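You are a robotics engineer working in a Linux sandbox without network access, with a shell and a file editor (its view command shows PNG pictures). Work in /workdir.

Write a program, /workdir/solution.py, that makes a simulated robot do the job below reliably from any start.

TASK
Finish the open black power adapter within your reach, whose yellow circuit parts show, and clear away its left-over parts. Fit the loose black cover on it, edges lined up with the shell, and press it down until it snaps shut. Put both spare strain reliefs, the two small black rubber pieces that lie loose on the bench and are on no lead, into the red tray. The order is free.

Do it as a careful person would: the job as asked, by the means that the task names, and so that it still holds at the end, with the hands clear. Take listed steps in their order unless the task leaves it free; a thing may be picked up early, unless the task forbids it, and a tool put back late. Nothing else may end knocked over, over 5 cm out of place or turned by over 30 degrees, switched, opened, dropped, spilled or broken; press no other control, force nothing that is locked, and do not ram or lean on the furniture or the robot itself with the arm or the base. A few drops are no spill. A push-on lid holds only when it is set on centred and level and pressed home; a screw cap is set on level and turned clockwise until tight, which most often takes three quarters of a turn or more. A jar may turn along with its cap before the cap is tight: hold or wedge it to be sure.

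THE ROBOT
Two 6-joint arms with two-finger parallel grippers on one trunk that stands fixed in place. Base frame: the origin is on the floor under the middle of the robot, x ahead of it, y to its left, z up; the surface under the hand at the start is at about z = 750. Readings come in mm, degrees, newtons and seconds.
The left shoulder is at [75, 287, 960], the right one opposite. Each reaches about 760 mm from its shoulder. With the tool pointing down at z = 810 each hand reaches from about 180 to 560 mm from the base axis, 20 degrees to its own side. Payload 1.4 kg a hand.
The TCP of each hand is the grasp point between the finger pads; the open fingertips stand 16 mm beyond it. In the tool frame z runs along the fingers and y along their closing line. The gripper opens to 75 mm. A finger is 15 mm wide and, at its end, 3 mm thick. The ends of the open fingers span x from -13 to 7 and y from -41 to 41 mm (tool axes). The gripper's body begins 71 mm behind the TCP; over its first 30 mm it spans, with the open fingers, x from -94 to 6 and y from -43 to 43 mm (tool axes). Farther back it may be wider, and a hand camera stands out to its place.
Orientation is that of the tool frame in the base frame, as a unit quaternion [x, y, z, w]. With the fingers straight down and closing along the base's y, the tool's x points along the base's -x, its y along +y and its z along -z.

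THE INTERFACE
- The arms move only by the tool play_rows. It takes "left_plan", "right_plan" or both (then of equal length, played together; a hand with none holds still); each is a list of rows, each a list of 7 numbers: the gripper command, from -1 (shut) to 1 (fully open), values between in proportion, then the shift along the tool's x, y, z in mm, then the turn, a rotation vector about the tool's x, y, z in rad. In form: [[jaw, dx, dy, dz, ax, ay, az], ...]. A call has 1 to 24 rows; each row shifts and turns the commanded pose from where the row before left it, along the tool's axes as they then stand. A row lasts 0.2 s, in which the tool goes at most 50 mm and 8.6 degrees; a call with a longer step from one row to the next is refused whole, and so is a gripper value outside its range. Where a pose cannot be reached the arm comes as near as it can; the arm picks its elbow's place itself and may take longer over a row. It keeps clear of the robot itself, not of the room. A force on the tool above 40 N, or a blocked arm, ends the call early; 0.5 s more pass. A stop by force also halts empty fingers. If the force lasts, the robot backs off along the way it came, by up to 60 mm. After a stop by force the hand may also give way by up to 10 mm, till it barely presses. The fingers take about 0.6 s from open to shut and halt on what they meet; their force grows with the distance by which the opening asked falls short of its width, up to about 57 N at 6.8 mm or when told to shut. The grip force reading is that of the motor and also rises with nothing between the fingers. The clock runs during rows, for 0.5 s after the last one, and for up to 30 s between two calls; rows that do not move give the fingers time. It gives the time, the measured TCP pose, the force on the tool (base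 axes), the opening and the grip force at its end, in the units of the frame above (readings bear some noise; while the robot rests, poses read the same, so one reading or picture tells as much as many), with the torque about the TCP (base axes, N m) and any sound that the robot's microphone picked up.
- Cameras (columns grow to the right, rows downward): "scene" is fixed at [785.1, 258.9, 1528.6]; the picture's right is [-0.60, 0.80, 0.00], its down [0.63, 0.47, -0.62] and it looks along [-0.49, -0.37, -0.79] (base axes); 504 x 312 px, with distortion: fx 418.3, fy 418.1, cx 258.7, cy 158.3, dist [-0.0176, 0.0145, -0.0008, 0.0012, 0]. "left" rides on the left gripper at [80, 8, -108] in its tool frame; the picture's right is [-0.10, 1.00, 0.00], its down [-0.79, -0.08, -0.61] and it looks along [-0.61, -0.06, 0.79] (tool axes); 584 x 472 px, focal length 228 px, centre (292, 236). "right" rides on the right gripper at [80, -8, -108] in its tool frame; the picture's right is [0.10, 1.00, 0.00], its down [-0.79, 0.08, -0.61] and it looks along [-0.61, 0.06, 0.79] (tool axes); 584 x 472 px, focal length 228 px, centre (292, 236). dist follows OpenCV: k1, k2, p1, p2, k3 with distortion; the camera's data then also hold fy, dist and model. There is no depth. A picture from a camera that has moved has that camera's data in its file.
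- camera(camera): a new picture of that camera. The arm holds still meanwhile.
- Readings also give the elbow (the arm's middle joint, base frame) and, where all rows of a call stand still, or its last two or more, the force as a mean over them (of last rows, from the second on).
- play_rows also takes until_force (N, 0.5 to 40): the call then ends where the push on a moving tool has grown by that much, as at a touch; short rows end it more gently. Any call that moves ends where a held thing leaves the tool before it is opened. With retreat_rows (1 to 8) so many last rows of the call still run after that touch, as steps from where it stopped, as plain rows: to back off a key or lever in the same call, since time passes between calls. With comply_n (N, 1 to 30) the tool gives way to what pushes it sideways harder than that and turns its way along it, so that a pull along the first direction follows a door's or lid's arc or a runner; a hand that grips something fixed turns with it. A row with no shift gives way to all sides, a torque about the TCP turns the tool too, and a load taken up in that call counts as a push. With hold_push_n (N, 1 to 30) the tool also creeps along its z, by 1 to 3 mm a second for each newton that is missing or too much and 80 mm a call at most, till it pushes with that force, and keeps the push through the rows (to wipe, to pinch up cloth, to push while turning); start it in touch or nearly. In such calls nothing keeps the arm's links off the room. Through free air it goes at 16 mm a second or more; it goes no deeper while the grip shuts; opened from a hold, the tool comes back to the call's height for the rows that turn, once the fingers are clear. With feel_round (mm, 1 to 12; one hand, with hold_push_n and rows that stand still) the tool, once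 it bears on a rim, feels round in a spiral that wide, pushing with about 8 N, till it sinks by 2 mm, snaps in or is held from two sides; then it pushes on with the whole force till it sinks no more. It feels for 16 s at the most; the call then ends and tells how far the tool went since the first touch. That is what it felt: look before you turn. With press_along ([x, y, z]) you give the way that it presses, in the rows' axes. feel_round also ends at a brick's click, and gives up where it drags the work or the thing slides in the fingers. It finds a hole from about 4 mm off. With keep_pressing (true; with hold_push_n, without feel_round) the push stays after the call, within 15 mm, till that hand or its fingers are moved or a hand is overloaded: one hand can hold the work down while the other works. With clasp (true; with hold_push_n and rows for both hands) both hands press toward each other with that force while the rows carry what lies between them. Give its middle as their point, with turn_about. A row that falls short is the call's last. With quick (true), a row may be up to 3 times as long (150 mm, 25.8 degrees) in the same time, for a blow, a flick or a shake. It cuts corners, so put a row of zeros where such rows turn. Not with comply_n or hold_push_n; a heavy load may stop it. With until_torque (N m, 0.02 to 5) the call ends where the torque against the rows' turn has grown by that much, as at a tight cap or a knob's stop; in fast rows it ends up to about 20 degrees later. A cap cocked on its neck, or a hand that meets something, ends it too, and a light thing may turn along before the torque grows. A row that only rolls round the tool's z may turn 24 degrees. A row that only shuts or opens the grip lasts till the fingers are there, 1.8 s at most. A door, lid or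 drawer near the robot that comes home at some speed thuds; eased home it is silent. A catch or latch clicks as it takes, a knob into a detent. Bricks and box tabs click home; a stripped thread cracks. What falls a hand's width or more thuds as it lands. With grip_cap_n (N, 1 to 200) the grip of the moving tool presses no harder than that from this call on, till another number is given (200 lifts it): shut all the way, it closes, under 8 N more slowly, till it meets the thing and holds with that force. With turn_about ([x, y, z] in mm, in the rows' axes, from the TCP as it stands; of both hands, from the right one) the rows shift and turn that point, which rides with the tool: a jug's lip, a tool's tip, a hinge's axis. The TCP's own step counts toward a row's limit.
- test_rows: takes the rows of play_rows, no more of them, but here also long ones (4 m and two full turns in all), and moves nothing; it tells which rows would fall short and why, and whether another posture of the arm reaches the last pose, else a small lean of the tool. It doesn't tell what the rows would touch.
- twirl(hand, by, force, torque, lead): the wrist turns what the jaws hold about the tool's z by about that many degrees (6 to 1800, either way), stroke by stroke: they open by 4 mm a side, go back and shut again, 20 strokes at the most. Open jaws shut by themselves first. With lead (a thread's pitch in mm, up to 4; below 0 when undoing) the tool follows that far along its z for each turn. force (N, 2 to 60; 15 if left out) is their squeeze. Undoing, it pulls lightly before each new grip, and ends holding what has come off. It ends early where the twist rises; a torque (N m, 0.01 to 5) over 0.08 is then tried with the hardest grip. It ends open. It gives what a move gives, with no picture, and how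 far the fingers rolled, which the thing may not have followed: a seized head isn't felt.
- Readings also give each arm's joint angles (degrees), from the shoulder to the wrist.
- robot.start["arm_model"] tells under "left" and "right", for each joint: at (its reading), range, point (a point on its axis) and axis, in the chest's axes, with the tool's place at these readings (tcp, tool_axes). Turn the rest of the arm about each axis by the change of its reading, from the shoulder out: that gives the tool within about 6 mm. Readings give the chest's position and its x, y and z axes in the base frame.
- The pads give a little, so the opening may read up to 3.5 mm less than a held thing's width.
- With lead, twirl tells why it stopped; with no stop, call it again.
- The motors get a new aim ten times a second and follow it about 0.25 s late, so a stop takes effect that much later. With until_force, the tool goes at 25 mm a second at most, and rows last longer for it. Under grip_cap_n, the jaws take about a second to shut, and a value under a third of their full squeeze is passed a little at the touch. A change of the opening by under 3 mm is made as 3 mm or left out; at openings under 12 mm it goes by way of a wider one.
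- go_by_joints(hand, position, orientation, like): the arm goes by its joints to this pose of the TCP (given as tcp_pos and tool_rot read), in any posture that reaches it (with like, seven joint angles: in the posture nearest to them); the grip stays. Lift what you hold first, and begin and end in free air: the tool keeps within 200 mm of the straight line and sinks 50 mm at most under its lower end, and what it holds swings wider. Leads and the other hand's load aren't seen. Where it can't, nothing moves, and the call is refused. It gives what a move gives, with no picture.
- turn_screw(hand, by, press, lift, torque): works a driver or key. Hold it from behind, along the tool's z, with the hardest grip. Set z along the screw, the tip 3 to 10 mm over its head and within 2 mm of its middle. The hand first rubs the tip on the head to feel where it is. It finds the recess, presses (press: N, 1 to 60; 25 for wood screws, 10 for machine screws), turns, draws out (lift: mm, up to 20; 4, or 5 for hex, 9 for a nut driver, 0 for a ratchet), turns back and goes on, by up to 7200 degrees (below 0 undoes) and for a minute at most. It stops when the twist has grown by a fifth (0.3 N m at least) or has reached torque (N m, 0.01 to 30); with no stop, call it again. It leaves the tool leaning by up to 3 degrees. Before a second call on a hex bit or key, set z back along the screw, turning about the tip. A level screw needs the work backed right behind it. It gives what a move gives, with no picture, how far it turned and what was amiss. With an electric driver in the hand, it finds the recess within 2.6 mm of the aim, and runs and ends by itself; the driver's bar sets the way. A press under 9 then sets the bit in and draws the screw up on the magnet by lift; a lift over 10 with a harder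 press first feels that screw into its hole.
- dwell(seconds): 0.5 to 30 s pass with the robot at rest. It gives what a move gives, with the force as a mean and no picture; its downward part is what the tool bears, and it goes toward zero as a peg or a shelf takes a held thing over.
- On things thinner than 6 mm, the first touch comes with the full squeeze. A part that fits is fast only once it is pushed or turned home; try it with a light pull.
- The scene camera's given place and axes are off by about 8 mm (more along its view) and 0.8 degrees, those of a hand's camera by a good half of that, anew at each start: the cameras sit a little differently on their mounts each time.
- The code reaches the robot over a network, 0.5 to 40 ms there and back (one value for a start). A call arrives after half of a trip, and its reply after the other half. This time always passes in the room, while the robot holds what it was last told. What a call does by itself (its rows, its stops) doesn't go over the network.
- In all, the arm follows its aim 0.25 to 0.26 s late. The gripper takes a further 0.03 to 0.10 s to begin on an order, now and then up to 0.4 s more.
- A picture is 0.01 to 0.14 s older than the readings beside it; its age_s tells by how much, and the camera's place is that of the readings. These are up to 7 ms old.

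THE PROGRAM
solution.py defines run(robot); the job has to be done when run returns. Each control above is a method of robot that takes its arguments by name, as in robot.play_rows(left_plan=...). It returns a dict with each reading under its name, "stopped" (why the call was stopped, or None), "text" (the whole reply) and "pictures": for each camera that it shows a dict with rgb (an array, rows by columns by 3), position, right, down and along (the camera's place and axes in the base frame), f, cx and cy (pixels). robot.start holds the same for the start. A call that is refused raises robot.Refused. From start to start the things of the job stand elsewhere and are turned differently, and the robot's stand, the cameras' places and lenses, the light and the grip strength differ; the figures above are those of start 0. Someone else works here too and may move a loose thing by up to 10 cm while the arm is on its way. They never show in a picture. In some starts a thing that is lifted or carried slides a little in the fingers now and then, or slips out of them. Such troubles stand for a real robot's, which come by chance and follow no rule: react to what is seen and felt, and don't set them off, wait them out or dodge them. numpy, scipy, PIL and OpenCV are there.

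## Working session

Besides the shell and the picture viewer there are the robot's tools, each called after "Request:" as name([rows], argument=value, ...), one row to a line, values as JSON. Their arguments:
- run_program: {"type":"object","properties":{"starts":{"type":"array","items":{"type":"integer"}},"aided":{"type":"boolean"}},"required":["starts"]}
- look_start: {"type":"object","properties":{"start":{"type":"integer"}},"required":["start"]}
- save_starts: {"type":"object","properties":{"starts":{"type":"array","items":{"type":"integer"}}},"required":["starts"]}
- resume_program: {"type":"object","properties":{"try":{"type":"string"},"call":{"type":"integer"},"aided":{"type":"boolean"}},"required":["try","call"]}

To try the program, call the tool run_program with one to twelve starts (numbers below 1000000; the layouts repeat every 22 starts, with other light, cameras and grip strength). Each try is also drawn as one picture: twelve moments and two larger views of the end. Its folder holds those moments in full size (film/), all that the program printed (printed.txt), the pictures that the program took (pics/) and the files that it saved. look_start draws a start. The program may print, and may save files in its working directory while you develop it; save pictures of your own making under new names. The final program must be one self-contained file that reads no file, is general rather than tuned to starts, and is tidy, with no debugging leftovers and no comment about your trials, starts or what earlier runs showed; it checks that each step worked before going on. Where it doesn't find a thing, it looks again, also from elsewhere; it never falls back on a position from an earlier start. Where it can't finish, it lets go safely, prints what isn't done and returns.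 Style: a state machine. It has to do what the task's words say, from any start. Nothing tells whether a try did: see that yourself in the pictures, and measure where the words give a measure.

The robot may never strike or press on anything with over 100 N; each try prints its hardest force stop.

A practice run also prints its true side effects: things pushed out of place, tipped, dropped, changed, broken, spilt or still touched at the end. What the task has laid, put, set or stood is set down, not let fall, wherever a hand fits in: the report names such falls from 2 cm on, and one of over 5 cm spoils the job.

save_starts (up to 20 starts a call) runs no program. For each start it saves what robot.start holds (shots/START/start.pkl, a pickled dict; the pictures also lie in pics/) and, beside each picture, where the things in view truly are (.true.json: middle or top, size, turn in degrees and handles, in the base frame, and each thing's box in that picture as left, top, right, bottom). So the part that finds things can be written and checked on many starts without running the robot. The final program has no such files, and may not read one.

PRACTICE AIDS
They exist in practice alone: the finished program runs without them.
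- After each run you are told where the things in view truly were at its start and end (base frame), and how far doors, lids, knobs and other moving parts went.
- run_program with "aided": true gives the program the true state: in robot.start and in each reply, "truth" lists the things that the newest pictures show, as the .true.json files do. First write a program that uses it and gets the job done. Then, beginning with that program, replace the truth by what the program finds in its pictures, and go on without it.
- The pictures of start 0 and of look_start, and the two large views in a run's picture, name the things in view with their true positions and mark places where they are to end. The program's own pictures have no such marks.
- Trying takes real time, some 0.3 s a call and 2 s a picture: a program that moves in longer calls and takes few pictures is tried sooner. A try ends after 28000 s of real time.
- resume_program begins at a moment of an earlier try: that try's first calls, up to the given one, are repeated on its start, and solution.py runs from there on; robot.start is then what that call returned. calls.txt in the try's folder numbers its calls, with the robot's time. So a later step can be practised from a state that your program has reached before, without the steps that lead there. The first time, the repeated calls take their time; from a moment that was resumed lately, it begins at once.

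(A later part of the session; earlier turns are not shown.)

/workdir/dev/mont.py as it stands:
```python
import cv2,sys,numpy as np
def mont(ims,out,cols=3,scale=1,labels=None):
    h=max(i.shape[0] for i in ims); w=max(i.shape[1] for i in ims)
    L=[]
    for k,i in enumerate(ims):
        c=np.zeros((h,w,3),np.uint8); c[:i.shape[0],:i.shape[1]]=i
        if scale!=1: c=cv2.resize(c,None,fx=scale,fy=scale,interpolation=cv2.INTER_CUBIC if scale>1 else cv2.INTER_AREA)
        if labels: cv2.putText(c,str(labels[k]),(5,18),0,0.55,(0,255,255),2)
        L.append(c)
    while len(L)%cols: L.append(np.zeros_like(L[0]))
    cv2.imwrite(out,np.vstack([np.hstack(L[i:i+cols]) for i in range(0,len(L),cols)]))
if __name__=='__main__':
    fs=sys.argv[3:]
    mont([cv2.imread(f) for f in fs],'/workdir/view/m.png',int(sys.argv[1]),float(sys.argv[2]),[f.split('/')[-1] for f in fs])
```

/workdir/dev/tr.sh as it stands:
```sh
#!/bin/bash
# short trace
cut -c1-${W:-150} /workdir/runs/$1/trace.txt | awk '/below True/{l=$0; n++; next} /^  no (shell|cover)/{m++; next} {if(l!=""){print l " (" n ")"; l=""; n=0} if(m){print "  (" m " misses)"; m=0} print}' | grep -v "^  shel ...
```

```bash
cd /workdir; cat dev/trace.py; cat dev/off.py; dev/tr.sh 072_start49 100
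```

```text
# ---- development only
import os as _os
def P(p): return np.r_[p[:3,3], Rotation.from_matrix(p[:3,:3]).as_rotvec(degrees=True)]
def F(p): return '(%.1f %.1f %.1f y%.1f)' % (*p[:3,3], yaw_of(p)) if p is not None else None
def _truth(job):
    for n,k,r in job.robot.log[::-1]:
        if r.get('truth'): return r['truth']
    return []
def _wire(job):
    T=_truth(job); a=[u for u in T if u['name']=='closed power adapter']
    for t in T:
        if t['name']=='output wire' and a:
            return np.int32(apply(inv(flat(*a[0]['centre'][:2], 756, a[0]['yaw'] + 90)), t['corners']).round()).tolist()
_last={}
def _wrap(cls,name,show):
    f=getattr(cls,name)
    def g(self,*a,**k):
        r=f(self,*a,**k); t=show(self,r,*a)
        if t: print(t)
        return r
    g.__name__=name; setattr(cls,name,g)
def _state(name):
    f=getattr(Job,name)
    def g(self):
        print('== %s #%d' % (name,len(self.robot.log)-1))
        _pickle.dump((name,{k:v for k,v in vars(self).items() if k not in('robot','left','right','views','ground')},[{k:v for k,v in vars(a).items() if k!='robot'} for a in self.arms]),open('state%d.pkl'%(len(self.robot.log)-1),'wb'))
        return f(self)
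    g.__name__=name; setattr(Job,name,g)
for _n in 'find_adapter approach_shell gauge_height tuck_wire slide_cover grip_cover line_up_cover check_seat seat_cover lay_cover_aside square_cover press_cover check_cover check_tray find_relief grip_relief place_relief'.split():
    if hasattr(Job,_n): _state(_n)
_VIEWS=[]
def _keep(self,v):
    v.tool,v.opening,v.side,v.call=self.pose,self.opening,self.side,len(self.robot.log)-1
    d={k:x for k,x in vars(v).items() if k not in('warmth','lightness')}; d['rgb']=np.float16(v.rgb); _VIEWS.append(d); _last['view']=d
    return None if v.placed else '  unplaced #%d'%v.call
_wrap(Arm,'look',_keep)
_wrap(Arm,'calibrate',lambda s,r,v:'  mount %s %s'%(s.calibrated,between(s.nominal_mount,s.mount)[:3]))
_wrap(Arm,'gauge',lambda s,r:'  gauge %s %.1f'%(r,s.overrating))
_wrap(Arm,'creep',lambda s,r,p,*a:None if r else '  creep failed %s F%.1f'%(between(s.pose,p),s.force[2]))
_wrap(Arm,'feel_down',lambda s,r,*a:'  feel %s tip z %.1f'%(r,apply(s.pose,[6,0,16])[2]))
_wrap(Arm,'set_opening',lambda s,r,w:'  grip %.1f'%s.opening if w==0 and s.opening>1 else None)
def _shell(s,r,v,*a):
    _last['view']['shell']=s.shell; _last['view']['wire']=_wire(s)
    if not r: return '  no shell #%d'%v.call
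    if s.left.pose[2,3]<BOARD_Z+70 and not s.left.holding: return '  shell %s tip %s wire %.2f %s'%(F(s.shell),apply(inv(s.shell)@s.left.pose,[6,-37.5,16]),wire_contrast(v,s.shell),(_wire(s) or ['?'])[0::3])
_wrap(Job,'see_shell',_shell)
_wrap(Job,'see_cover',lambda s,r,v:None if r else '  no cover #%d'%v.call)
def _on(s,r,v):
    _last['view']['shell']=s.shell
    if r: _last['view']['held']=inv(s.left.pose)@s.cover
    return '  #%d on shell %s truth %s'%(v.call,P(inv(s.shell)@s.cover) if r else None,true_rel(s))
_wrap(Job,'see_cover_on_shell',_on)
def _held(s,r,v):
    _last['view']['shell']=s.shell; _last['view']['held']=s.held
    return '  #%d below %s rel %s shell %s'%(v.call,r,P(inv(s.shell)@s.left.pose@s.held),F(s.shell))
_wrap(Job,'see_shell_below',_held)
def _held2(s,r,v):
    _last['view']['shell']=s.shell; _last['view']['held']=s.held
    return None if r else '  #%d held not seen'%v.call
_wrap(Job,'see_held_cover',_held2)
def true_rel(job):
    T={t['name']:t for t in _truth(job)}; a=T.get('closed power adapter'); k=T.get('adapter cover')
    if not (a and k): return None
    return '%s yaw %d tilt %d | adapter %s %d %d'%(apply(inv(flat(*a['centre'][:2],765.5,a['yaw']+90)),k['centre']),k['yaw']-a['yaw'],k['tilt'],a['centre'][:2],a['yaw'],a['tilt'])
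def _after(s,r):
    s.robot.camera(camera='left'); return '  after %s'%true_rel(s)
_wrap(Job,'slide_cover',_after)
_wrap(Job,'grip_cover',lambda s,r:'  seeming %s'%P(s.shell))
def _tray(s,r,v):
    if 'view' in _last and getattr(v,'call',0): _last['view']['tray']=s.tray
    return None if r else '  no tray'
_wrap(Job,'see_tray',_tray)
_wrap(Job,'see_relief',lambda s,r,*a:'  relief %s %s'%(r,F(s.relief)))
_pg=plan_grip
def plan_grip(*a):
    g=_pg(*a); print('  plan',g and 'lean %d open %d skew %d'%(tilt_of(g[0]),g[1],wrapped(g[2]-yaw_of(a[2])))); return g
_fr=fit_relief
def fit_relief(view,spot,reach=None):
    r=_fr(view,spot,reach or 5)
    if reach: print('  refit %s c%d s%.2f'%(F(r[0]),r[1],r[2]))
    return r
_ri=reliefs_in
def reliefs_in(view,tray):
    r=_ri(view,tray); print('  tray %s has %s'%(F(tray),np.int32(r).tolist())); return r
_run0=run
import builtins as _b
_out=open('trace.txt','w')
def print(*a):
    _b.print(*a,file=_out,flush=True)
    if str(a[0]).startswith(('Not done','Traceback','calls')): _b.print(*a)
def run(robot):
    try: _run0(robot)
    finally:
        _pickle.dump(_VIEWS,open('views.pkl','wb')); print('calls',len(robot.log),'pictures',len(_VIEWS))
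from main import *
import pickle,json,time,sys
from mont import mont
np.set_printoptions(precision=1,suppress=True,linewidth=200)
class R: pass
def true_bench(T):
    B=flat(0,0,0,-45); ad=[t['centre'] for t in T if t['name']=='closed power adapter'][0]
    return flat((apply(inv(B),ad)[0]+16.2)*2**.5,0,0,-45)
def tpose(T,name,B):
    return [np.r_[apply(inv(B),t['centre']),wrapped(t['yaw']+90+45,360),t['tilt']] for t in T if t['name']==name]
def start_views(s):
    r=R(); r.start=pickle.load(open(f'../shots/{s}/start.pkl','rb'))
    arms=[Arm(r,h) for h in ('left','right')]
    T=[t for c in ('scene','left','right') for t in json.load(open(f'../shots/{s}/pics/000_{c}.true.json'))['things']]
    T=list({(t['name'],tuple(t['centre'])):t for t in T}.values())
    B=find_bench(View(r.start['pictures']['scene'],white_balance(r.start['pictures']['scene'])),[a.view_of(r.start['pictures'][a.side]) for a in arms])
    for a in arms: a.use_bench(B)
    return B,T,[a.place(a.view_of(r.start['pictures'][a.side])) for a in arms]+[scene_view(r.start['pictures']['scene'],B)]
def old_views(run):
    L=pickle.load(open(f'../runs/{run}/log.pkl','rb')); r=R(); r.start=L[0][2]
    arms={h:Arm(r,h) for h in ('left','right')}; T=r.start['truth']
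    B=true_bench(T)
    for a in arms.values(): a.use_bench(B)
    out=[]
    for t,k,rep in L:
        if t=='shot':
            a=arms[k[0]]; a.note(rep); v=a.place(a.view_of(rep['pictures'][k[0]])); v.tag=k; v.error=a.error; out.append(v)
    return B,T,out
def bgr(x): return np.clip(x,0,255).astype(np.uint8)[:,:,::-1].copy()
def draw(im,v,shape,pose,col=(255,0,255),sc=1,hidden=0):
    p,_=outline(v,shape,pose); px=v.project(apply(pose,p))
    for q in px[v.shows(px,hidden)]: cv2.circle(im,tuple(np.round((q+.5)*sc-.5).astype(int)),0,col,-1)
def P(p): return np.r_[p[:3,3], Rotation.from_matrix(p[:3,:3]).as_rotvec(degrees=True)]
def run_views(run, side='left', pre=None, mount=None):
    """all pictures of one arm in a logged run, placed"""
    L=pickle.load(open(f'../runs/{run}/log.pkl','rb'))
    if pre: L=pickle.load(open(f'../runs/{pre[0]}/log.pkl','rb'))[:pre[1]+1]+L[1:]
    r=R(); r.start=L[0][2]; arms=[Arm(r,h) for h in ('left','right')]; pics=r.start['pictures']
    B=find_bench(View(pics['scene']),[a.view_of(pics[a.side]) for a in arms]); a=arms[side=='right']; a.use_bench(B)
    out=[a.place(a.view_of(pics[side]))]; out[0].call=0
    for i,(n,k,rep) in enumerate(L[1:],1):
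        if n!='camera': a.note(rep)
        elif k['camera']==side:
            v=a.place(a.view_of(rep['pictures'][side])); v.call=i; v.tool=a.pose; v.opening=a.opening; v.error=a.error; out.append(v)
            if len(out)==4: a.mount=fit_mount(out,a.nominal_mount,a.opening)[0]
    return B,out
def line(im,v,pts,col,sc):
    px=(v.project(pts)+.5)*sc-.5
    for q in px: cv2.circle(im,tuple(np.round(q).astype(int)),1,col,-1)
def dense(ring,n=3.):
    out=[]
    for a,b in zip(ring,np.roll(ring,-1,0)):
        k=max(1,int(norm(b-a)/n)); out+=[a+(b-a)*t/k for t in range(k)]
    return np.array(out)
def zoom(v,pts,sc,gain=1.5,pad=8):
    px=v.project(pts); lo=np.maximum(px.min(0)-pad,0).astype(int); hi=(px.max(0)+pad).astype(int)
    im=cv2.resize(bgr(255*(v.rgb/255*gain)**.8),None,fx=sc,fy=sc,interpolation=cv2.INTER_CUBIC)
    return im,np.s_[lo[1]*sc:hi[1]*sc,lo[0]*sc:hi[0]*sc]
def saved_views(run):
    bench,TB,T,D=pickle.load(open(f'../runs/{run}/views.pkl','rb')); W=[]
    for d in D:
        v=View.__new__(View); vars(v).update(d); W.append(v)
    return bench,TB,T,W
def load_views(run):
    W=[]
    for d in pickle.load(open(f'../runs/{run}/views.pkl','rb')):
        v=View(dict(rgb=d['rgb'],f=1,cx=0,cy=0,right=[1,0,0],down=[0,1,0],along=[0,0,1],position=[0,0,0])); vars(v).update({k:x for k,x in d.items() if k not in('rgb','gain')}); v.rgb=np.float32(d['rgb']); v.regain(d.get('gain',1)); W.append(v)
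    return W
def load_state(run,call):
    name,J,A=pickle.load(open(f'../runs/{run}/state{call}.pkl','rb')); arms=[]
    for d in A:
        a=Arm.__new__(Arm); vars(a).update(d); arms.append(a)
    return J,arms
def log(run): return pickle.load(open(f'../runs/{run}/log.pkl','rb'))
== find_adapter #4
== approach_shell #11
== gauge_height #15
  feel True tip z 761.2
  gauge True 5.4
== tuck_wire #26
== tuck_wire #55
== grip_cover #57
  grip 57.4
  seeming [-18.7 -10.4 753.3  -0.    1.2   1.3]
== line_up_cover #77
  #94 below True rel [ 0.3 -0.3 39.3  0.2 -0.4 -0. ] shell (-18.4 -10.4 753.3 y1.3) (2)
== seat_cover #94
  #114 below True rel [-1.5 -0.2 27.4  0.1 -0.1  0.1] shell (-19.1 -8.7 753.3 y1.3) (2)
== check_cover #116
  #117 on shell [-0.7 -0.7 20.8 -0.8  0.5 -0. ] truth [-0.7 -0.7 19.5] yaw 1 tilt 0 | adapter [489.0, 14.0] -134 0
== square_cover #117
  grip 57.7
  #135 on shell [-0.6 -1.  21.8 -0.6  1.2  0.1] truth [ 0.  -0.  19.5] yaw 0 tilt 0 | adapter [489.0, 14.0] -134 0
== slide_cover #135
  after [ 0.   0.  20.5] yaw 0 tilt 2 | adapter [494.0, 10.0] -135 0
== press_cover #166
  feel True tip z 794.8
   #183 play_rows: heard: snap
== check_cover #186
  #187 on shell [ 0.   0.  19.  -0.2  2.5  0. ] truth [ 0.   0.  18.5] yaw 0 tilt 0 | adapter [494.0, 10.0] -135 0
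== check_tray #190
  tray (165.7 -117.5 750.0 y81.7) has []
== find_relief #194
  relief True (52.7 -92.0 760.0 y-95.9)
== grip_relief #201
  plan lean 15 open 26 skew -180
  refit (52.6 -92.1 760.0 y-95.0) c47 s0.87
  refit (52.7 -91.7 760.0 y-95.2) c46 s0.86
  feel True tip z 758.5
  grip 9.2
== place_relief #232
  tray (165.8 -116.5 750.0 y81.7) has []
  tray (165.1 -116.0 750.0 y81.8) has []
  feel True tip z 756.3
== check_tray #252
  tray (165.9 -116.9 750.0 y81.8) has [[-19, -5]]
== find_relief #256
  relief False (-179.5 -62.6 754.0 y154.4)
  relief False (-179.5 -62.6 754.0 y154.4)
  relief False (-177.3 -62.8 754.0 y-39.8)
  relief False (-177.3 -62.8 754.0 y-39.8)
  relief False (-177.9 -61.4 754.0 y-38.0)
  relief False (-177.9 -61.4 754.0 y-38.0)
  relief False (-178.1 -60.2 754.0 y-42.7)
  relief False (-178.1 -60.2 754.0 y-42.7)
  relief False (-177.8 -62.4 754.0 y-39.9)
  relief False (-177.8 -62.4 754.0 y-39.9)
== check_tray #309
  tray (165.4 -115.5 750.0 y81.7) has [[-19, -5]]
== find_relief #312
  relief False (-177.3 -63.4 754.0 y-40.3)
  relief False (-177.3 -63.4 754.0 y-40.3)
  relief False (-177.8 -61.5 754.0 y-38.2)
  relief False (-177.8 -61.5 754.0 y-38.2)
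  relief False (-177.6 -62.3 754.0 y-39.8)
  relief False (-177.6 -62.3 754.0 y-39.8)
  relief False (-177.7 -60.6 754.0 y-42.4)
  relief False (-177.7 -60.6 754.0 y-42.4)
  relief False (-176.6 -63.2 754.0 y-40.8)
  relief False (-176.6 -63.2 754.0 y-40.8)
== check_tray #365
  tray (166.3 -116.7 750.0 y81.8) has [[-20, -4]]
== find_relief #368
  relief False (-177.0 -62.7 754.0 y-38.8)
  relief False (-177.0 -62.7 754.0 y-38.8)
  relief False (-177.9 -62.3 754.0 y-38.0)
  relief False (-177.9 -62.3 754.0 y-38.0)
  relief False (-177.9 -59.9 754.0 y-42.7)
  relief False (-177.9 -59.9 754.0 y-42.7)
  relief False (-177.8 -62.1 754.0 y-40.5)
  relief False (-177.8 -62.1 754.0 y-40.5)
== check_tray #417
  tray (165.4 -116.8 750.0 y81.7) has [[-20, -5]]
== find_relief #420
  relief False (-177.5 -62.6 754.0 y-39.6)
  relief False (-177.5 -62.6 754.0 y-39.6)
  relief False (-177.7 -61.5 754.0 y-38.2)
  relief False (-177.7 -61.5 754.0 y-38.2)
  relief False (-177.7 -60.5 754.0 y-43.1)
  relief False (-177.7 -60.5 754.0 y-43.1)
  relief False (-177.9 -62.2 754.0 y-40.2)
  relief False (-177.9 -62.2 754.0 y-40.2)
== check_tray #469
  tray (165.6 -116.6 750.0 y81.7) has [[-20, -4]]
== find_relief #472
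  relief False (-177.3 -63.2 754.0 y-41.4)
  relief False (-177.3 -63.2 754.0 y-41.4)
  relief False (-177.5 -62.2 754.0 y-39.3)
  relief False (-177.5 -62.2 754.0 y-39.3)
  relief False (-177.6 -60.6 754.0 y-42.7)
  relief False (-177.6 -60.6 754.0 y-42.7)
  relief False (-177.7 -62.8 754.0 y-40.1)
  relief False (-177.7 -62.8 754.0 y-40.1)
  relief False (-176.5 -63.3 754.0 y-40.5)
```

```bash
cd /workdir; dev/tr.sh 072_start55 100
```

```text
== find_adapter #4
  (1 misses)
== approach_shell #11
== gauge_height #15
  feel True tip z 756.9
  gauge True 1.5
== tuck_wire #28
== tuck_wire #57
== grip_cover #59
  grip 57.4
  seeming [-17.6 117.2 755.2  -0.    0.2   1.9]
== line_up_cover #94
  #120 below True rel [-0.6 -0.3 39.8  0.  -0.5  0.3] shell (-17.2 118.2 755.2 y1.9) (2)
== seat_cover #120
  #134 below True rel [-0.6  0.5 26.2  0.3 -0.4 -0. ] shell (-17.4 118.0 755.2 y1.9) (1)
== check_cover #136
  #137 on shell [-0.6  0.4 22.7 -0.2 -1.7 -0.1] truth [-2.8  0.1 23.5] yaw 0 tilt 1 | adapter [489.0, 84.0] -133 0
== square_cover #137
  grip 57.8
  #168 on shell [-0.5  0.4 22.6 -0.2 -1.6 -0.4] truth [-1.4  0.  23.5] yaw 0 tilt 1 | adapter [488.0, 84.0] -133 0
== slide_cover #168
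  after [ 0.7 -0.7 22.5] yaw -3 tilt 4 | adapter [490.0, 82.0] -133 0
== press_cover #199
  feel True tip z 796.1
== check_cover #239
  #240 on shell [ 3.4 -1.1 20.5 -0.1 -5.6 -1.7] truth [-0.  -1.4 20.5] yaw -2 tilt 3 | adapter [490.0, 82.0] -133 0
== square_cover #240
  grip 57.8
  #267 on shell [ 0.   0.  18.5  0.  -0.2  0. ] truth [ 0.   0.  19.5] yaw 0 tilt 0 | adapter [489.0, 81.0] -133 0
== slide_cover #267
  after [ 1.4  0.  20.5] yaw 0 tilt 2 | adapter [494.0, 77.0] -135 0
== press_cover #302
  feel True tip z 794.1
   #338 play_rows: heard: snap
== check_cover #341
  #342 on shell [ 0.   0.  16.9 -0.  -0.3 -0. ] truth [-0.   0.  18.5] yaw 0 tilt 0 | adapter [494.0, 77.0] -135 0
== check_tray #345
  tray (158.5 71.0 750.0 y88.6) has []
== find_relief #349
  relief True (-157.4 -25.1 754.0 y-148.3)
== grip_relief #356
  plan lean 0 open 26 skew -180
  refit (-156.7 -25.3 754.0 y-150.9) c39 s0.73
  refit (-156.9 -25.4 754.0 y-151.8) c43 s0.67
  feel True tip z 748.6
  grip 9.2
== place_relief #383
  tray (156.0 63.0 750.0 y-90.0) has []
  tray (156.4 63.8 750.0 y89.9) has []
  feel True tip z 757.1
== check_tray #403
  tray (156.1 65.4 750.0 y-90.0) has [[20, 4]]
== find_relief #407
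  relief False (59.0 85.7 760.0 y-114.5)
  relief False (59.0 85.7 760.0 y-114.5)
  relief False (60.5 84.4 760.0 y56.9)
  relief False (60.5 84.4 760.0 y56.9)
  relief False (59.5 82.5 760.0 y-113.3)
  relief False (59.5 82.5 760.0 y-113.3)
  relief False (59.5 80.4 760.0 y-113.5)
  relief False (59.5 80.4 760.0 y-113.5)
  relief False (59.8 82.0 760.0 y-113.9)
  relief False (59.8 82.0 760.0 y-113.9)
  relief False (62.0 85.4 760.0 y56.9)
  relief False (62.0 85.4 760.0 y56.9)
   #459 play_rows: right hand out of reach, approached as far as the arm can: row 15 (row 15: the arm would meet the robot's body; short by 6.0 mm and
  relief False (58.2 81.4 760.0 y-106.5)
  relief False (58.2 81.4 760.0 y-106.5)
  relief False (59.0 81.6 760.0 y-109.7)
  relief False (59.0 81.6 760.0 y-109.7)
== check_tray #480
  tray (156.0 64.3 750.0 y-89.9) has [[20, 4]]
== find_relief #483
  relief False (59.4 81.4 760.0 y-114.2)
  relief False (59.4 81.4 760.0 y-114.2)
   #496 play_rows: right hand out of reach, approached as far as the arm can: row 5 (row 5: the arm would meet the robot's body; short by 9.0 mm and 2
   #498 play_rows: right hand out of reach, approached as far as the arm can: row 1 (row 1: the arm would meet the robot's body; short by 12.0 mm and 
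  relief False (59.2 82.5 760.0 y-112.6)
  relief False (59.2 82.5 760.0 y-112.6)
  relief False (59.3 80.5 760.0 y-114.4)
  relief False (59.3 80.5 760.0 y-114.4)
  relief False (60.5 85.6 760.0 y75.2)
  relief False (60.5 85.6 760.0 y75.2)
  relief False (59.5 81.6 760.0 y-114.6)
  relief False (59.5 81.6 760.0 y-114.6)
  relief False (62.1 85.7 760.0 y57.2)
  relief False (62.1 85.7 760.0 y57.2)
   #539 play_rows: right hand out of reach, approached as far as the arm can: row 15 (row 15: the arm would meet the robot's body; short by 5.0 mm and
  relief False (58.2 80.9 760.0 y-106.5)
  relief False (58.2 80.9 760.0 y-106.5)
  relief False (60.1 84.2 760.0 y78.3)
  relief False (60.1 84.2 760.0 y78.3)
== check_tray #560
  tray (156.0 64.2 750.0 y-89.9) has [[20, 4]]
== find_relief #563
  relief False (59.3 81.8 760.0 y-110.3)
  relief False (59.3 81.8 760.0 y-110.3)
  relief False (59.5 82.7 760.0 y-113.3)
  relief False (59.5 82.7 760.0 y-113.3)
  relief False (59.6 81.1 760.0 y-114.1)
```

```bash
cd /workdir/dev; cat t53.py; echo ------; cat t54.py; cat mont.py; cat build.sh
```

```text
from off import *
run=sys.argv[1]; lo,hi=int(sys.argv[2]),int(sys.argv[3]); spot=np.array([float(x) for x in sys.argv[4].split(',')])
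W=[v for v in load_views(run) if lo<=v.call<=hi]
ims=[];lab=[]
for v in W[:12]:
    g=Ground(v); sp=[s for s in g.specks() if norm(s[:2]-spot[:2])<30]
    print(v.call,P(v.tool),'specks',sp)
    for s in sp:
        p,c,su=fit_relief(v,s)
        colour = np.median(g.behind(g.rgb, apply(p, box(range(-8, 4), (-1, 0, 1), [0]))), axis=0)
        own = g.covered_by(p, 2); ring = grown(own, 4) & ~own
        odd = (abs(g.darkening) > 0.75) | g.cloth | (redness(g.rgb) > 0.5)
        print('   ',P(p),'c%d s%.2f'%(c,su),colour,black(colour),'odd %.2f'%odd[ring].mean(),'lead',g.on_lead(p))
    q=v.project(spot).astype(int); im=bgr(v.rgb); cv2.circle(im,tuple(q),25,(255,0,255),1); ims.append(im); lab.append(str(v.call))
mont(ims[:6],'../view/m.png',3,0.9,lab)
------
from off import *
run=sys.argv[1]; call=int(sys.argv[2]); spot=np.array([float(x) for x in sys.argv[3].split(',')])
v=[v for v in load_views(run) if v.call==call][0]
g=Ground(v); c=np.int32(spot[:2]-g.origin); S=np.s_[max(c[0]-60,0):c[0]+60,c[1]-90:c[1]+90]
dips = cv2.morphologyEx(g.light, cv2.MORPH_BLACKHAT, np.ones((1, 35), np.uint8))
dips = cv2.GaussianBlur(np.minimum(dips, 0.8) * g.valid, (0, 0), 3.5)
f=lambda m:cv2.cvtColor(np.uint8(np.clip(m[S]*255.,0,255)),cv2.COLOR_GRAY2BGR)
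print(dips[S].max(), g.usual[S[0],0].round(1)[::4], g.distance[tuple(c)], g.eye)
mont([bgr(g.rgb[S]),f(g.valid),f(g.dark),f(g.cases),f(dips),f(g.darkening)],'../view/m.png',3,2,'rgb valid dark cases dips darkening'.split())
import cv2,sys,numpy as np
def mont(ims,out,cols=3,scale=1,labels=None):
    h=max(i.shape[0] for i in ims); w=max(i.shape[1] for i in ims)
    L=[]
    for k,i in enumerate(ims):
        c=np.zeros((h,w,3),np.uint8); c[:i.shape[0],:i.shape[1]]=i
        if scale!=1: c=cv2.resize(c,None,fx=scale,fy=scale,interpolation=cv2.INTER_CUBIC if scale>1 else cv2.INTER_AREA)
        if labels: cv2.putText(c,str(labels[k]),(5,18),0,0.55,(0,255,255),2)
        L.append(c)
    while len(L)%cols: L.append(np.zeros_like(L[0]))
    cv2.imwrite(out,np.vstack([np.hstack(L[i:i+cols]) for i in range(0,len(L),cols)]))
if __name__=='__main__':
    fs=sys.argv[3:]
    mont([cv2.imread(f) for f in fs],'/workdir/view/m.png',int(sys.argv[1]),float(sys.argv[2]),[f.split('/')[-1] for f in fs])
#!/bin/bash
# build.sh [tail file]
cd /workdir
cat src/[a-h]_*.py > dev/main.py
if [ -n "$1" ]; then cat dev/main.py dev/$1 dev/logtail.py > solution.py; else cp dev/main.py solution.py; fi
python3 -m py_compile solution.py && wc -l solution.py
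```

```bash
cd /workdir/dev; python3 t53.py 072_start49 256 285 -178,-62,754; cp ../view/m.png ../view/a.png;  python3 t53.py 072_start55 407 430 60,83,760
```

```text
256 [ 142.9 -150.5  890.9  -79.   145.4   10.9] specks []
259 [-185.   -91.7  853.6 -132.2  111.    17.2] specks []
261 [-131.6  -93.   875.4 -125.8  117.3   12.4] specks []
263 [ -60.4 -143.2  894.3 -118.2  131.7    3.7] specks []
265 [ -63.   -59.5  887.7 -107.9  119.1   22.2] specks [array([-180.7,  -60.2,  754. ])]
    [-177.3  -62.8  754.     0.     0.   -39.8] c43 s0.85 [62.8 61.1 58.7] True odd 0.00 lead False
267 [-179.2  -89.3  857.3 -131.4  111.5   15. ] specks []
269 [-129.   -90.6  875.9 -125.3  117.3   11.9] specks []
271 [ -58.5 -261.8  897.2 -117.4  136.    -0.8] specks []
273 [-68.8  16.5 874.4 -98.7 108.6  34.4] specks []
275 [-147.4  -91.9  887.3 -128.4  114.3   15.3] specks []
277 [ 34.1 -95.7 891.1 -98.8 134.   11.3] specks [array([-181.6,  -58.1,  754. ])]
    [-177.9  -61.4  754.     0.     0.   -38. ] c43 s0.89 [67.  64.9 62.2] True odd 0.00 lead False
279 [-182.7  -90.2  856.8 -131.5  110.8   15.6] specks []
407 [137.3   9.8 882.5 -90.9 130.6  19.1] specks [array([ 60.6,  84.9, 760. ])]
    [  58.1   82.5  760.    -0.    -0.  -106.9] c44 s0.84 [43.7 39.9 34.6] True odd 0.12 lead False
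411 [  50.8   41.6  855.2 -103.4  122.6   22.1] specks [array([ 62.5,  88.8, 760. ])]
    [  59.    83.3  760.    -0.    -0.  -109.3] c40 s0.83 [44.4 41.6 38.7] True odd 0.17 lead False
413 [  10.1   32.4  868.3 -108.5  118.9   22.6] specks [array([ 62. ,  88.9, 760. ])]
    [  58.9   82.8  760.    -0.    -0.  -109.5] c39 s0.82 [36.3 33.6 30.6] True odd 0.24 lead False
415 [ -60.5 -131.7  894.9  131.5 -122.4   -0.9] specks []
417 [ -60.2  -28.   892.7 -124.7  117.5   12.8] specks [array([ 61.5,  86. , 760. ])]
    [ 60.5  84.4 760.    0.    0.   56.9] c45 s0.58 [37.2 31.8 27.1] True odd 0.00 lead False
420 [  56.    40.8  856.1 -102.5  122.5   21.1] specks [array([ 62.6,  87.9, 760. ])]
    [  58.8   82.8  760.    -0.    -0.  -109.4] c41 s0.78 [43.5 39.8 37.4] True odd 0.17 lead False
422 [   9.6   33.2  868.6 -108.3  119.    23.1] specks [array([ 62. ,  88.9, 760. ])]
    [ 60.3  85.5 760.    0.    0.   57.2] c40 s0.50 [33.3 28.3 25.7] True odd 0.26 lead False
424 [ -62.1 -260.6  896.3 -134.6  119.2    1.3] specks []
426 [ -57.9   43.6  878.3 -115.1  108.9   27.6] specks [array([ 61.2,  87.1, 760. ])]
    [  59.5   82.5  760.    -0.    -0.  -113.3] c43 s0.82 [38.1 35.2 34. ] True odd 0.00 lead False
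429 [  55.2   38.9  858.4 -102.5  122.8   21.7] specks [array([ 62.6,  88.9, 760. ])]
    [  58.9   83.5  760.    -0.    -0.  -109. ] c39 s0.81 [42.5 38.9 36.4] True odd 0.19 lead False
```

View /workdir/view/a.png

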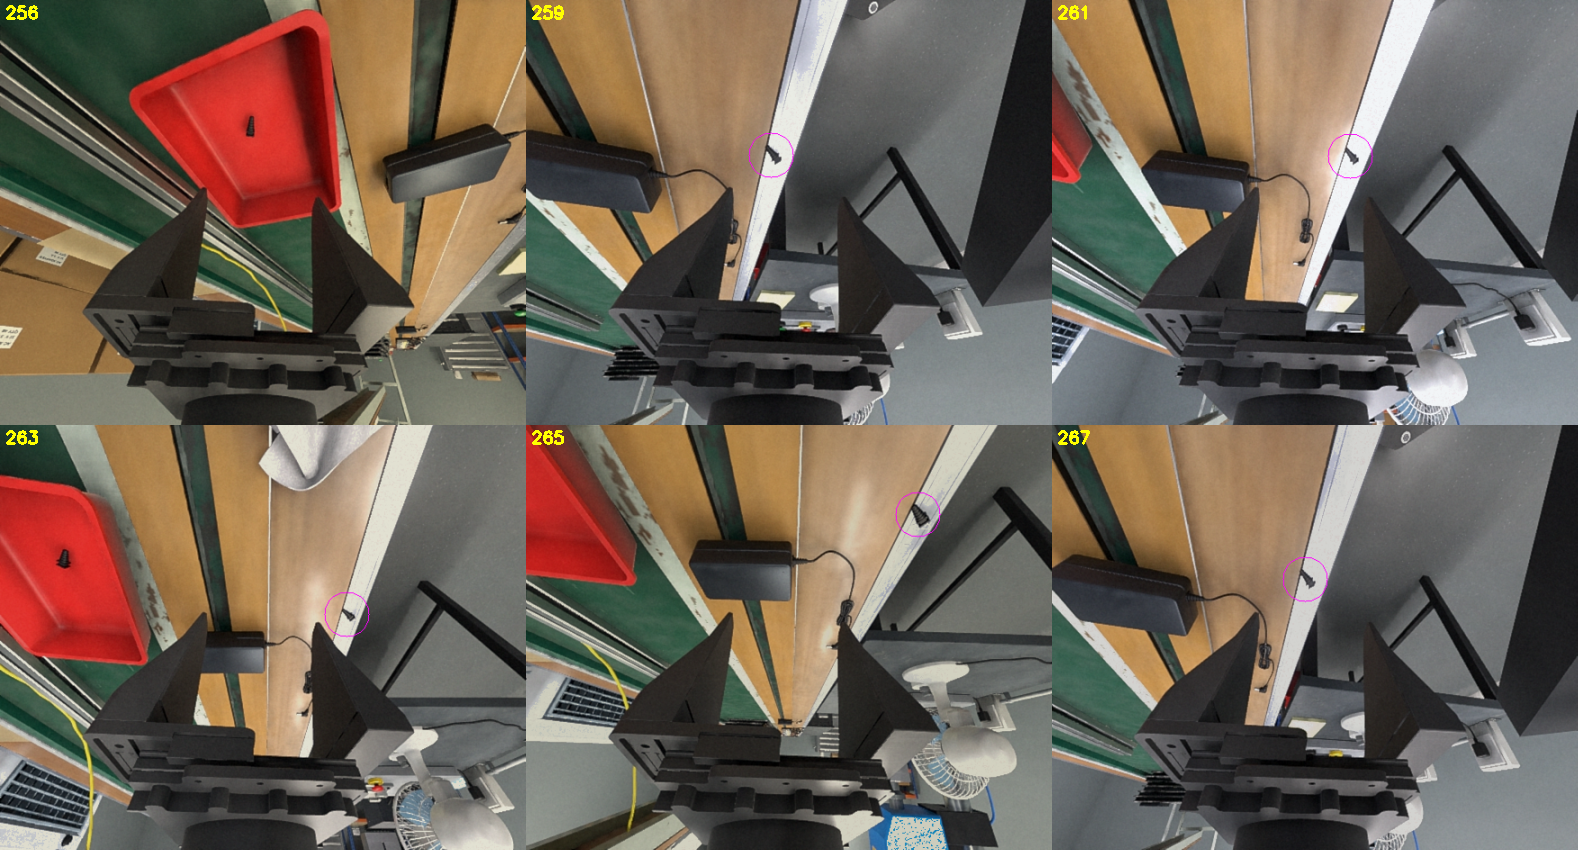

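View /workdir/view/m.png

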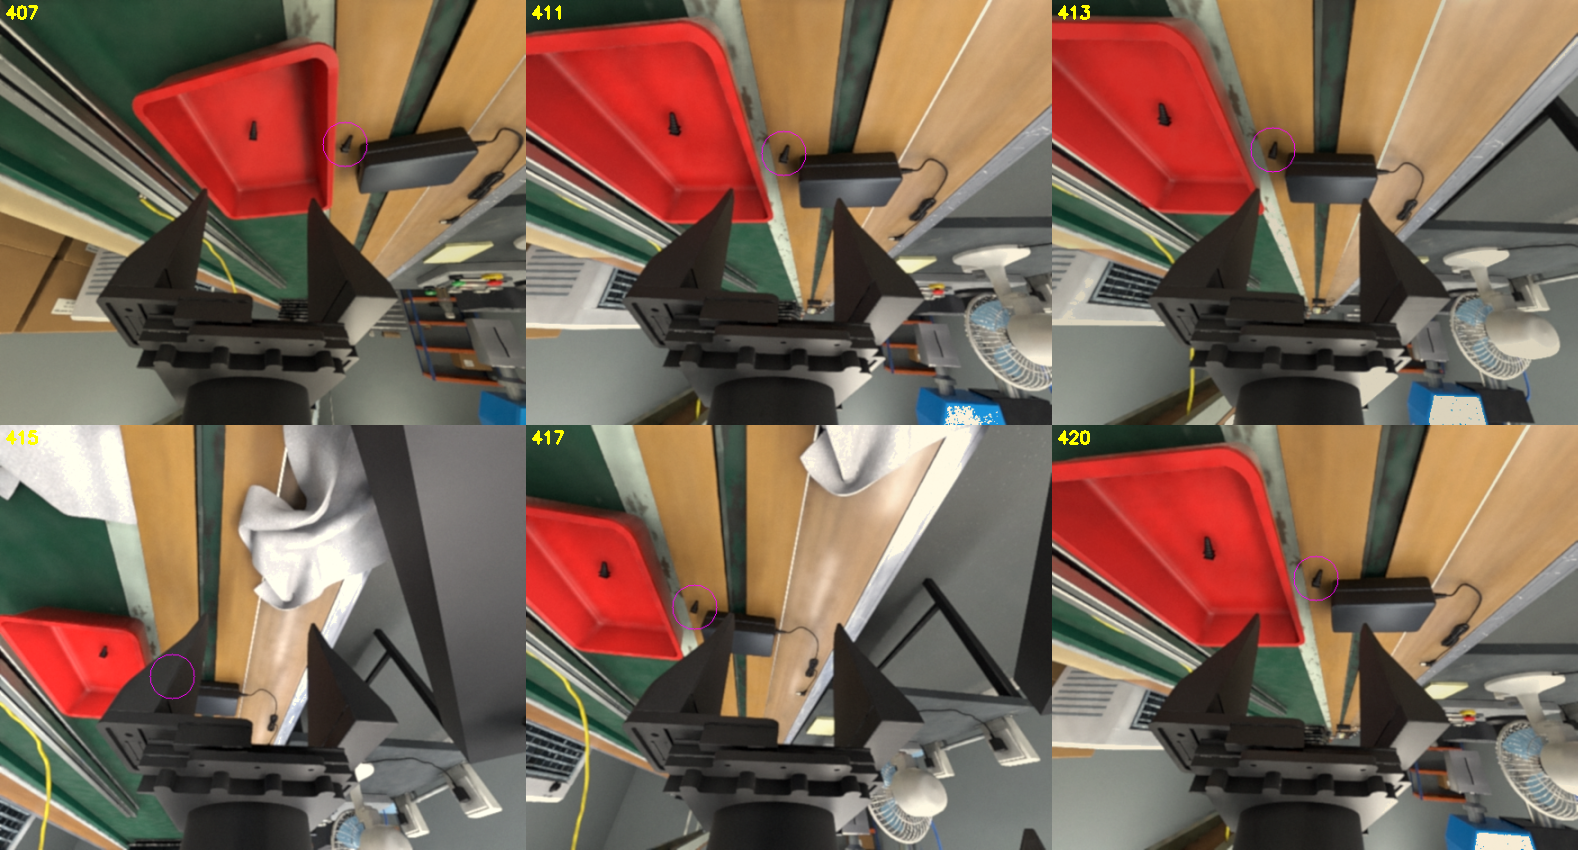

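```bash
cd /workdir/dev; sed -i 's/c\[1\]-90:c\[1\]+90/max(c[1]-90,0):c[1]+90/' t54.py; python3 t54.py 072_start49 259 -178,-62,754; cp ../view/m.png ../view/a.png; python3 t54.py 072_start55 413 60,83,760
```

```text
0.32633168 [0.  0.  0.  0.  0.  0.  0.  0.  0.  0.  4.7 4.7 4.7 4.7 4.7 4.7 4.7 4.7 5.1 5.  5.  5.  5.  5.  5.  5.  5.  5.  5.  5. ] 220.72027331580043 [-157.  -190.   935.6]
0.6752271 [4.3 4.3 4.4 4.3 5.1 5.1 5.1 5.1 5.1 5.1 5.  5.1 5.1 5.  5.1 5.1 5.1 5.1 5.  5.1 5.2 5.1 5.1 4.9 4.8 4.7 4.8 4.8 4.7 4.7] 252.92020064480047 [  4.7 -89.  934. ]
```

View /workdir/view/a.png

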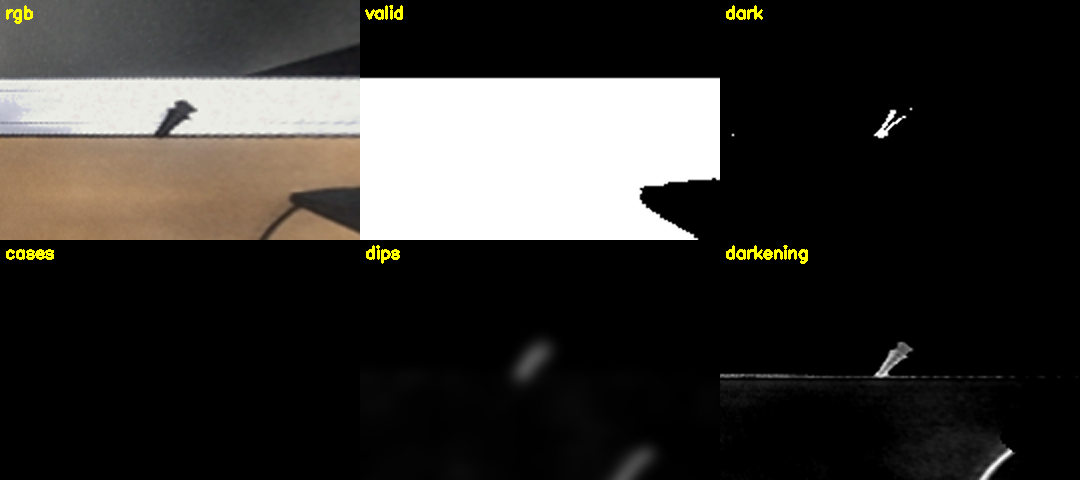

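View /workdir/view/m.png

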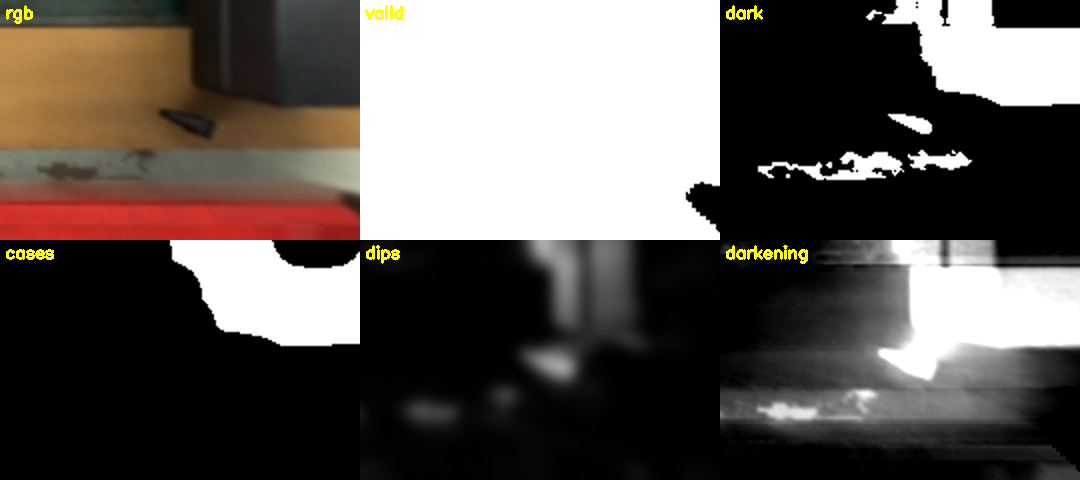

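```bash
cd /workdir; dev/tr.sh 072_start50 120; echo; dev/tr.sh 072_start45 30; ls -la runs/*/views.pkl | awk '{print $9, int($5/1e6)}' | tr '\n' ' ' | sed 's/runs\///g; s/\/views.pkl//g'; df -h /workdir | tail -1
```

```text
== find_adapter #4
  (1 misses)
== approach_shell #11
== gauge_height #15
  feel True tip z 758.1
  gauge True 1.9
== tuck_wire #28
== tuck_wire #47
== grip_cover #49
  grip 57.3
  seeming [-17.7 104.8 754.9  -0.    0.3   1.8]
== line_up_cover #66
  #98 below True rel [-1.6  0.  37.2  0.1 -0.2 -0.2] shell (-17.1 106.4 754.9 y1.8) (6)
== seat_cover #98
  #113 below True rel [-0.7  0.5 26.3  0.  -0.3 -0.1] shell (-17.7 105.4 754.9 y1.8) (2)
== check_cover #115
  #116 on shell [-0.7  0.2 23.2 -0.1 -1.7 -0.3] truth [-2.1  0.8 23.5] yaw 0 tilt 1 | adapter [488.0, 84.0] -133 0
== square_cover #116
  grip 57.9
  #141 on shell [-0.5 -0.6 22.8 -0.2 -1.8 -0.5] truth [-2.1 -0.6 23.5] yaw -1 tilt 1 | adapter [489.0, 85.0] -133 0
== slide_cover #141
  after [ 0.7 -0.7 21.5] yaw -2 tilt 4 | adapter [492.0, 82.0] -133 0
== press_cover #168
  feel True tip z 794.5
   #195 play_rows: stopped in row 4 (left hand): the force on the tool passed its limit at 40 N (the readings are from after the stop); the commanded 
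== check_cover #199
  #200 on shell [ 5.4 -0.1 20.4 -0.1 -5.  -0.6] truth [ 0.  -0.  20.5] yaw -1 tilt 3 | adapter [492.0, 81.0] -133 0
== square_cover #200
  grip 57.8
  #226 on shell [ 6.5 -0.9 20.7  0.1 -3.4 -0.7] truth [-0.   0.  20.5] yaw 0 tilt 3 | adapter [492.0, 81.0] -134 0
== grip_cover #226
  #231 on shell [ 6.6  0.5 20.7  0.  -3.3 -0.6] truth [-0.   0.  20.5] yaw 0 tilt 3 | adapter [492.0, 81.0] -134 0
  #233 on shell [ 6.3  1.4 20.6 -0.  -3.6 -0.7] truth [-0.   0.  20.5] yaw 0 tilt 3 | adapter [492.0, 81.0] -134 0
  grip 57.4
  seeming [-17.7 105.6 754.9  -0.    0.3   1.8]
== lay_cover_aside #245
  feel True tip z 758.7
== find_adapter #277
== approach_shell #281
== tuck_wire #285
== grip_cover #287
  grip 57.3
  seeming [-12.6 106.6 755.   -0.    0.1   1.4]
== line_up_cover #308
  #339 below True rel [-3.  -0.4 37.5  0.1 -0.1 -0.2] shell (-12.1 105.9 755.0 y2.8) (3)
== seat_cover #339
  #373 below True rel [-1.7 -0.6 26.1 -0.1  0.3 -0.1] shell (-13.0 107.3 755.0 y2.8) (2)
== check_cover #375
  #376 on shell [-1.5 -0.9 23.2  0.2 -1.3 -0.2] truth [-2.8  0.1 23.5] yaw 1 tilt 1 | adapter [492.0, 82.0] -133 0
== square_cover #376
  grip 57.8
  #397 on shell [-1.2  0.6 22.7  0.1 -1.5 -0.1] truth [-2.8  0.1 23.5] yaw 1 tilt 1 | adapter [493.0, 83.0] -133 0
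== slide_cover #397
  after [ 1.4 -1.5 21.5] yaw -2 tilt 2 | adapter [495.0, 82.0] -133 0
== press_cover #425
  feel True tip z 792.3
   #448 play_rows: heard: snap
== check_cover #451
  #452 on shell [ 0.   0.  17.5  0.1 -0.1  0. ] truth [ 0.   0.  18.5] yaw 0 tilt 0 | adapter [495.0, 81.0] -133 0
== check_tray #455
  tray (161.9 82.3 750.0 y78.6) has []
== find_relief #459
  relief True (49.7 -8.3 760.0 y-105.3)
== grip_relief #466
  plan lean 9 open 21 skew -180
  refit (49.7 -8.9 760.0 y-105.3) c57 s0.87
  refit (49.7 -8.3 760.0 y-105.2) c58 s0.86
  feel True tip z 758.5
  grip 8.8
== place_relief #500
  tray (163.4 75.8 750.0 y79.7) has []
  tray (160.1 73.2 750.0 y81.6) has []
  feel True tip z 757.1
== check_tray #519
  tray (164.2 80.1 750.0 y80.1) has [[-22, -3]]
== find_relief #523
  relief True (-187.6 99.6 754.0 y-16.2)
== grip_relief #535
  plan lean 39 open 36 skew 90
  refit (-186.9 90.8 754.0 y-30.3) c40 s0.42
  refit (-191.5 95.5 754.0 y91.7) c41 s0.59
  feel True tip z 747.1
  grip 5.7
== place_relief #562
  tray (163.6 77.9 750.0 y80.8) has [[-22, -4]]
  tray (162.7 79.3 750.0 y81.1) has [[-23, -4]]
  feel True tip z 761.0
== check_tray #579
  tray (164.4 79.2 750.0 y80.3) has [[-22, -3], [-53, 13]]
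calls 586 pictures 61

== find_adapter #4
  (2 misses)
== approach_shell #11
== gauge_height #15
  feel True tip z 759.4
  gauge True 2.7
== tuck_wire #26
== tuck_wire #48
== grip_cover #50
  grip 57.2
  seeming [-19.7 -55.  754.6   0.   -0.    1.8]
== line_up_cover #78
  #103 below True rel [-0.2 -0.4 39.2  0.1 -0.5  0.1] shell (-18.1 -54.0 754.6 y3.1) (2)
== seat_cover #103
  #121 below True rel [-0.7 -0.5 27.2  0.1 -0.3  0.1] shell (-18.6 -53.4 754.6 y3.1) (1)
== check_cover #123
  #124 on shell [-1.   0.4 22.   0.5 -2.4 -0.1] truth [-2.8  0.1 23.5] yaw 1 tilt 1 | adapter [524.0, -22.0] -133 0
== square_cover #124
  grip 57.8
  #155 on shell [ 0.  -1.  22.2 -0.1 -1.5 -0.2] truth [-2.1  0.8 23.5] yaw 1 tilt 1 | adapter [524.0, -21.0] -133 0
== slide_cover #155
  after [ 1.4 -0.  20.5] yaw 0 tilt 2 | adapter [528.0, -24.0] -133 0
== press_cover #185
  feel True tip z 793.8
   #228 play_rows: heard: snap
   #230 play_rows: heard: pop
== check_cover #231
  #232 on shell [ 0.   0.  18.1 -0.5 -0.5 -0. ] truth [-0.   0.  19.5] yaw 0 tilt 1 | adapter [530.0, -25.0] -133 0
== square_cover #232
  grip 57.8
032_start12 57 032_start15 57 032_start20 57 032_start37 57 032_start7 57 033_start0 98 041_start0 115 041_start1 117 042_start0 28 043_start2 147 043_start7 201 044_start7 6 045_start7 8 046_start7 5 047_start7 5 048_start0 131 048_start9 117 049_start0 6 050_start0 4 051_start0 5 052_start0 5 053_start44 420 053_start53 136 054_start45 115 054_start46 48 054_start47 46 054_start48 52 054_start49 153 054_start50 41 058_start45 183 058_start49 877 058_start50 306 058_start51 88 058_start52 97 058_start54 112 059_start51 6 060_start50 6 061_start50 6 062_start50 6 063_start50 13 064_start50 19 065_start50 13 066_start50 15 067_start50 15 068_start45 15 069_start50 22 070_start50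 15 071_start45 33 072_start45 81 072_start49 690 072_start50 134 072_start55 820 /dev/vda        252G   13G   69G  16% /
```

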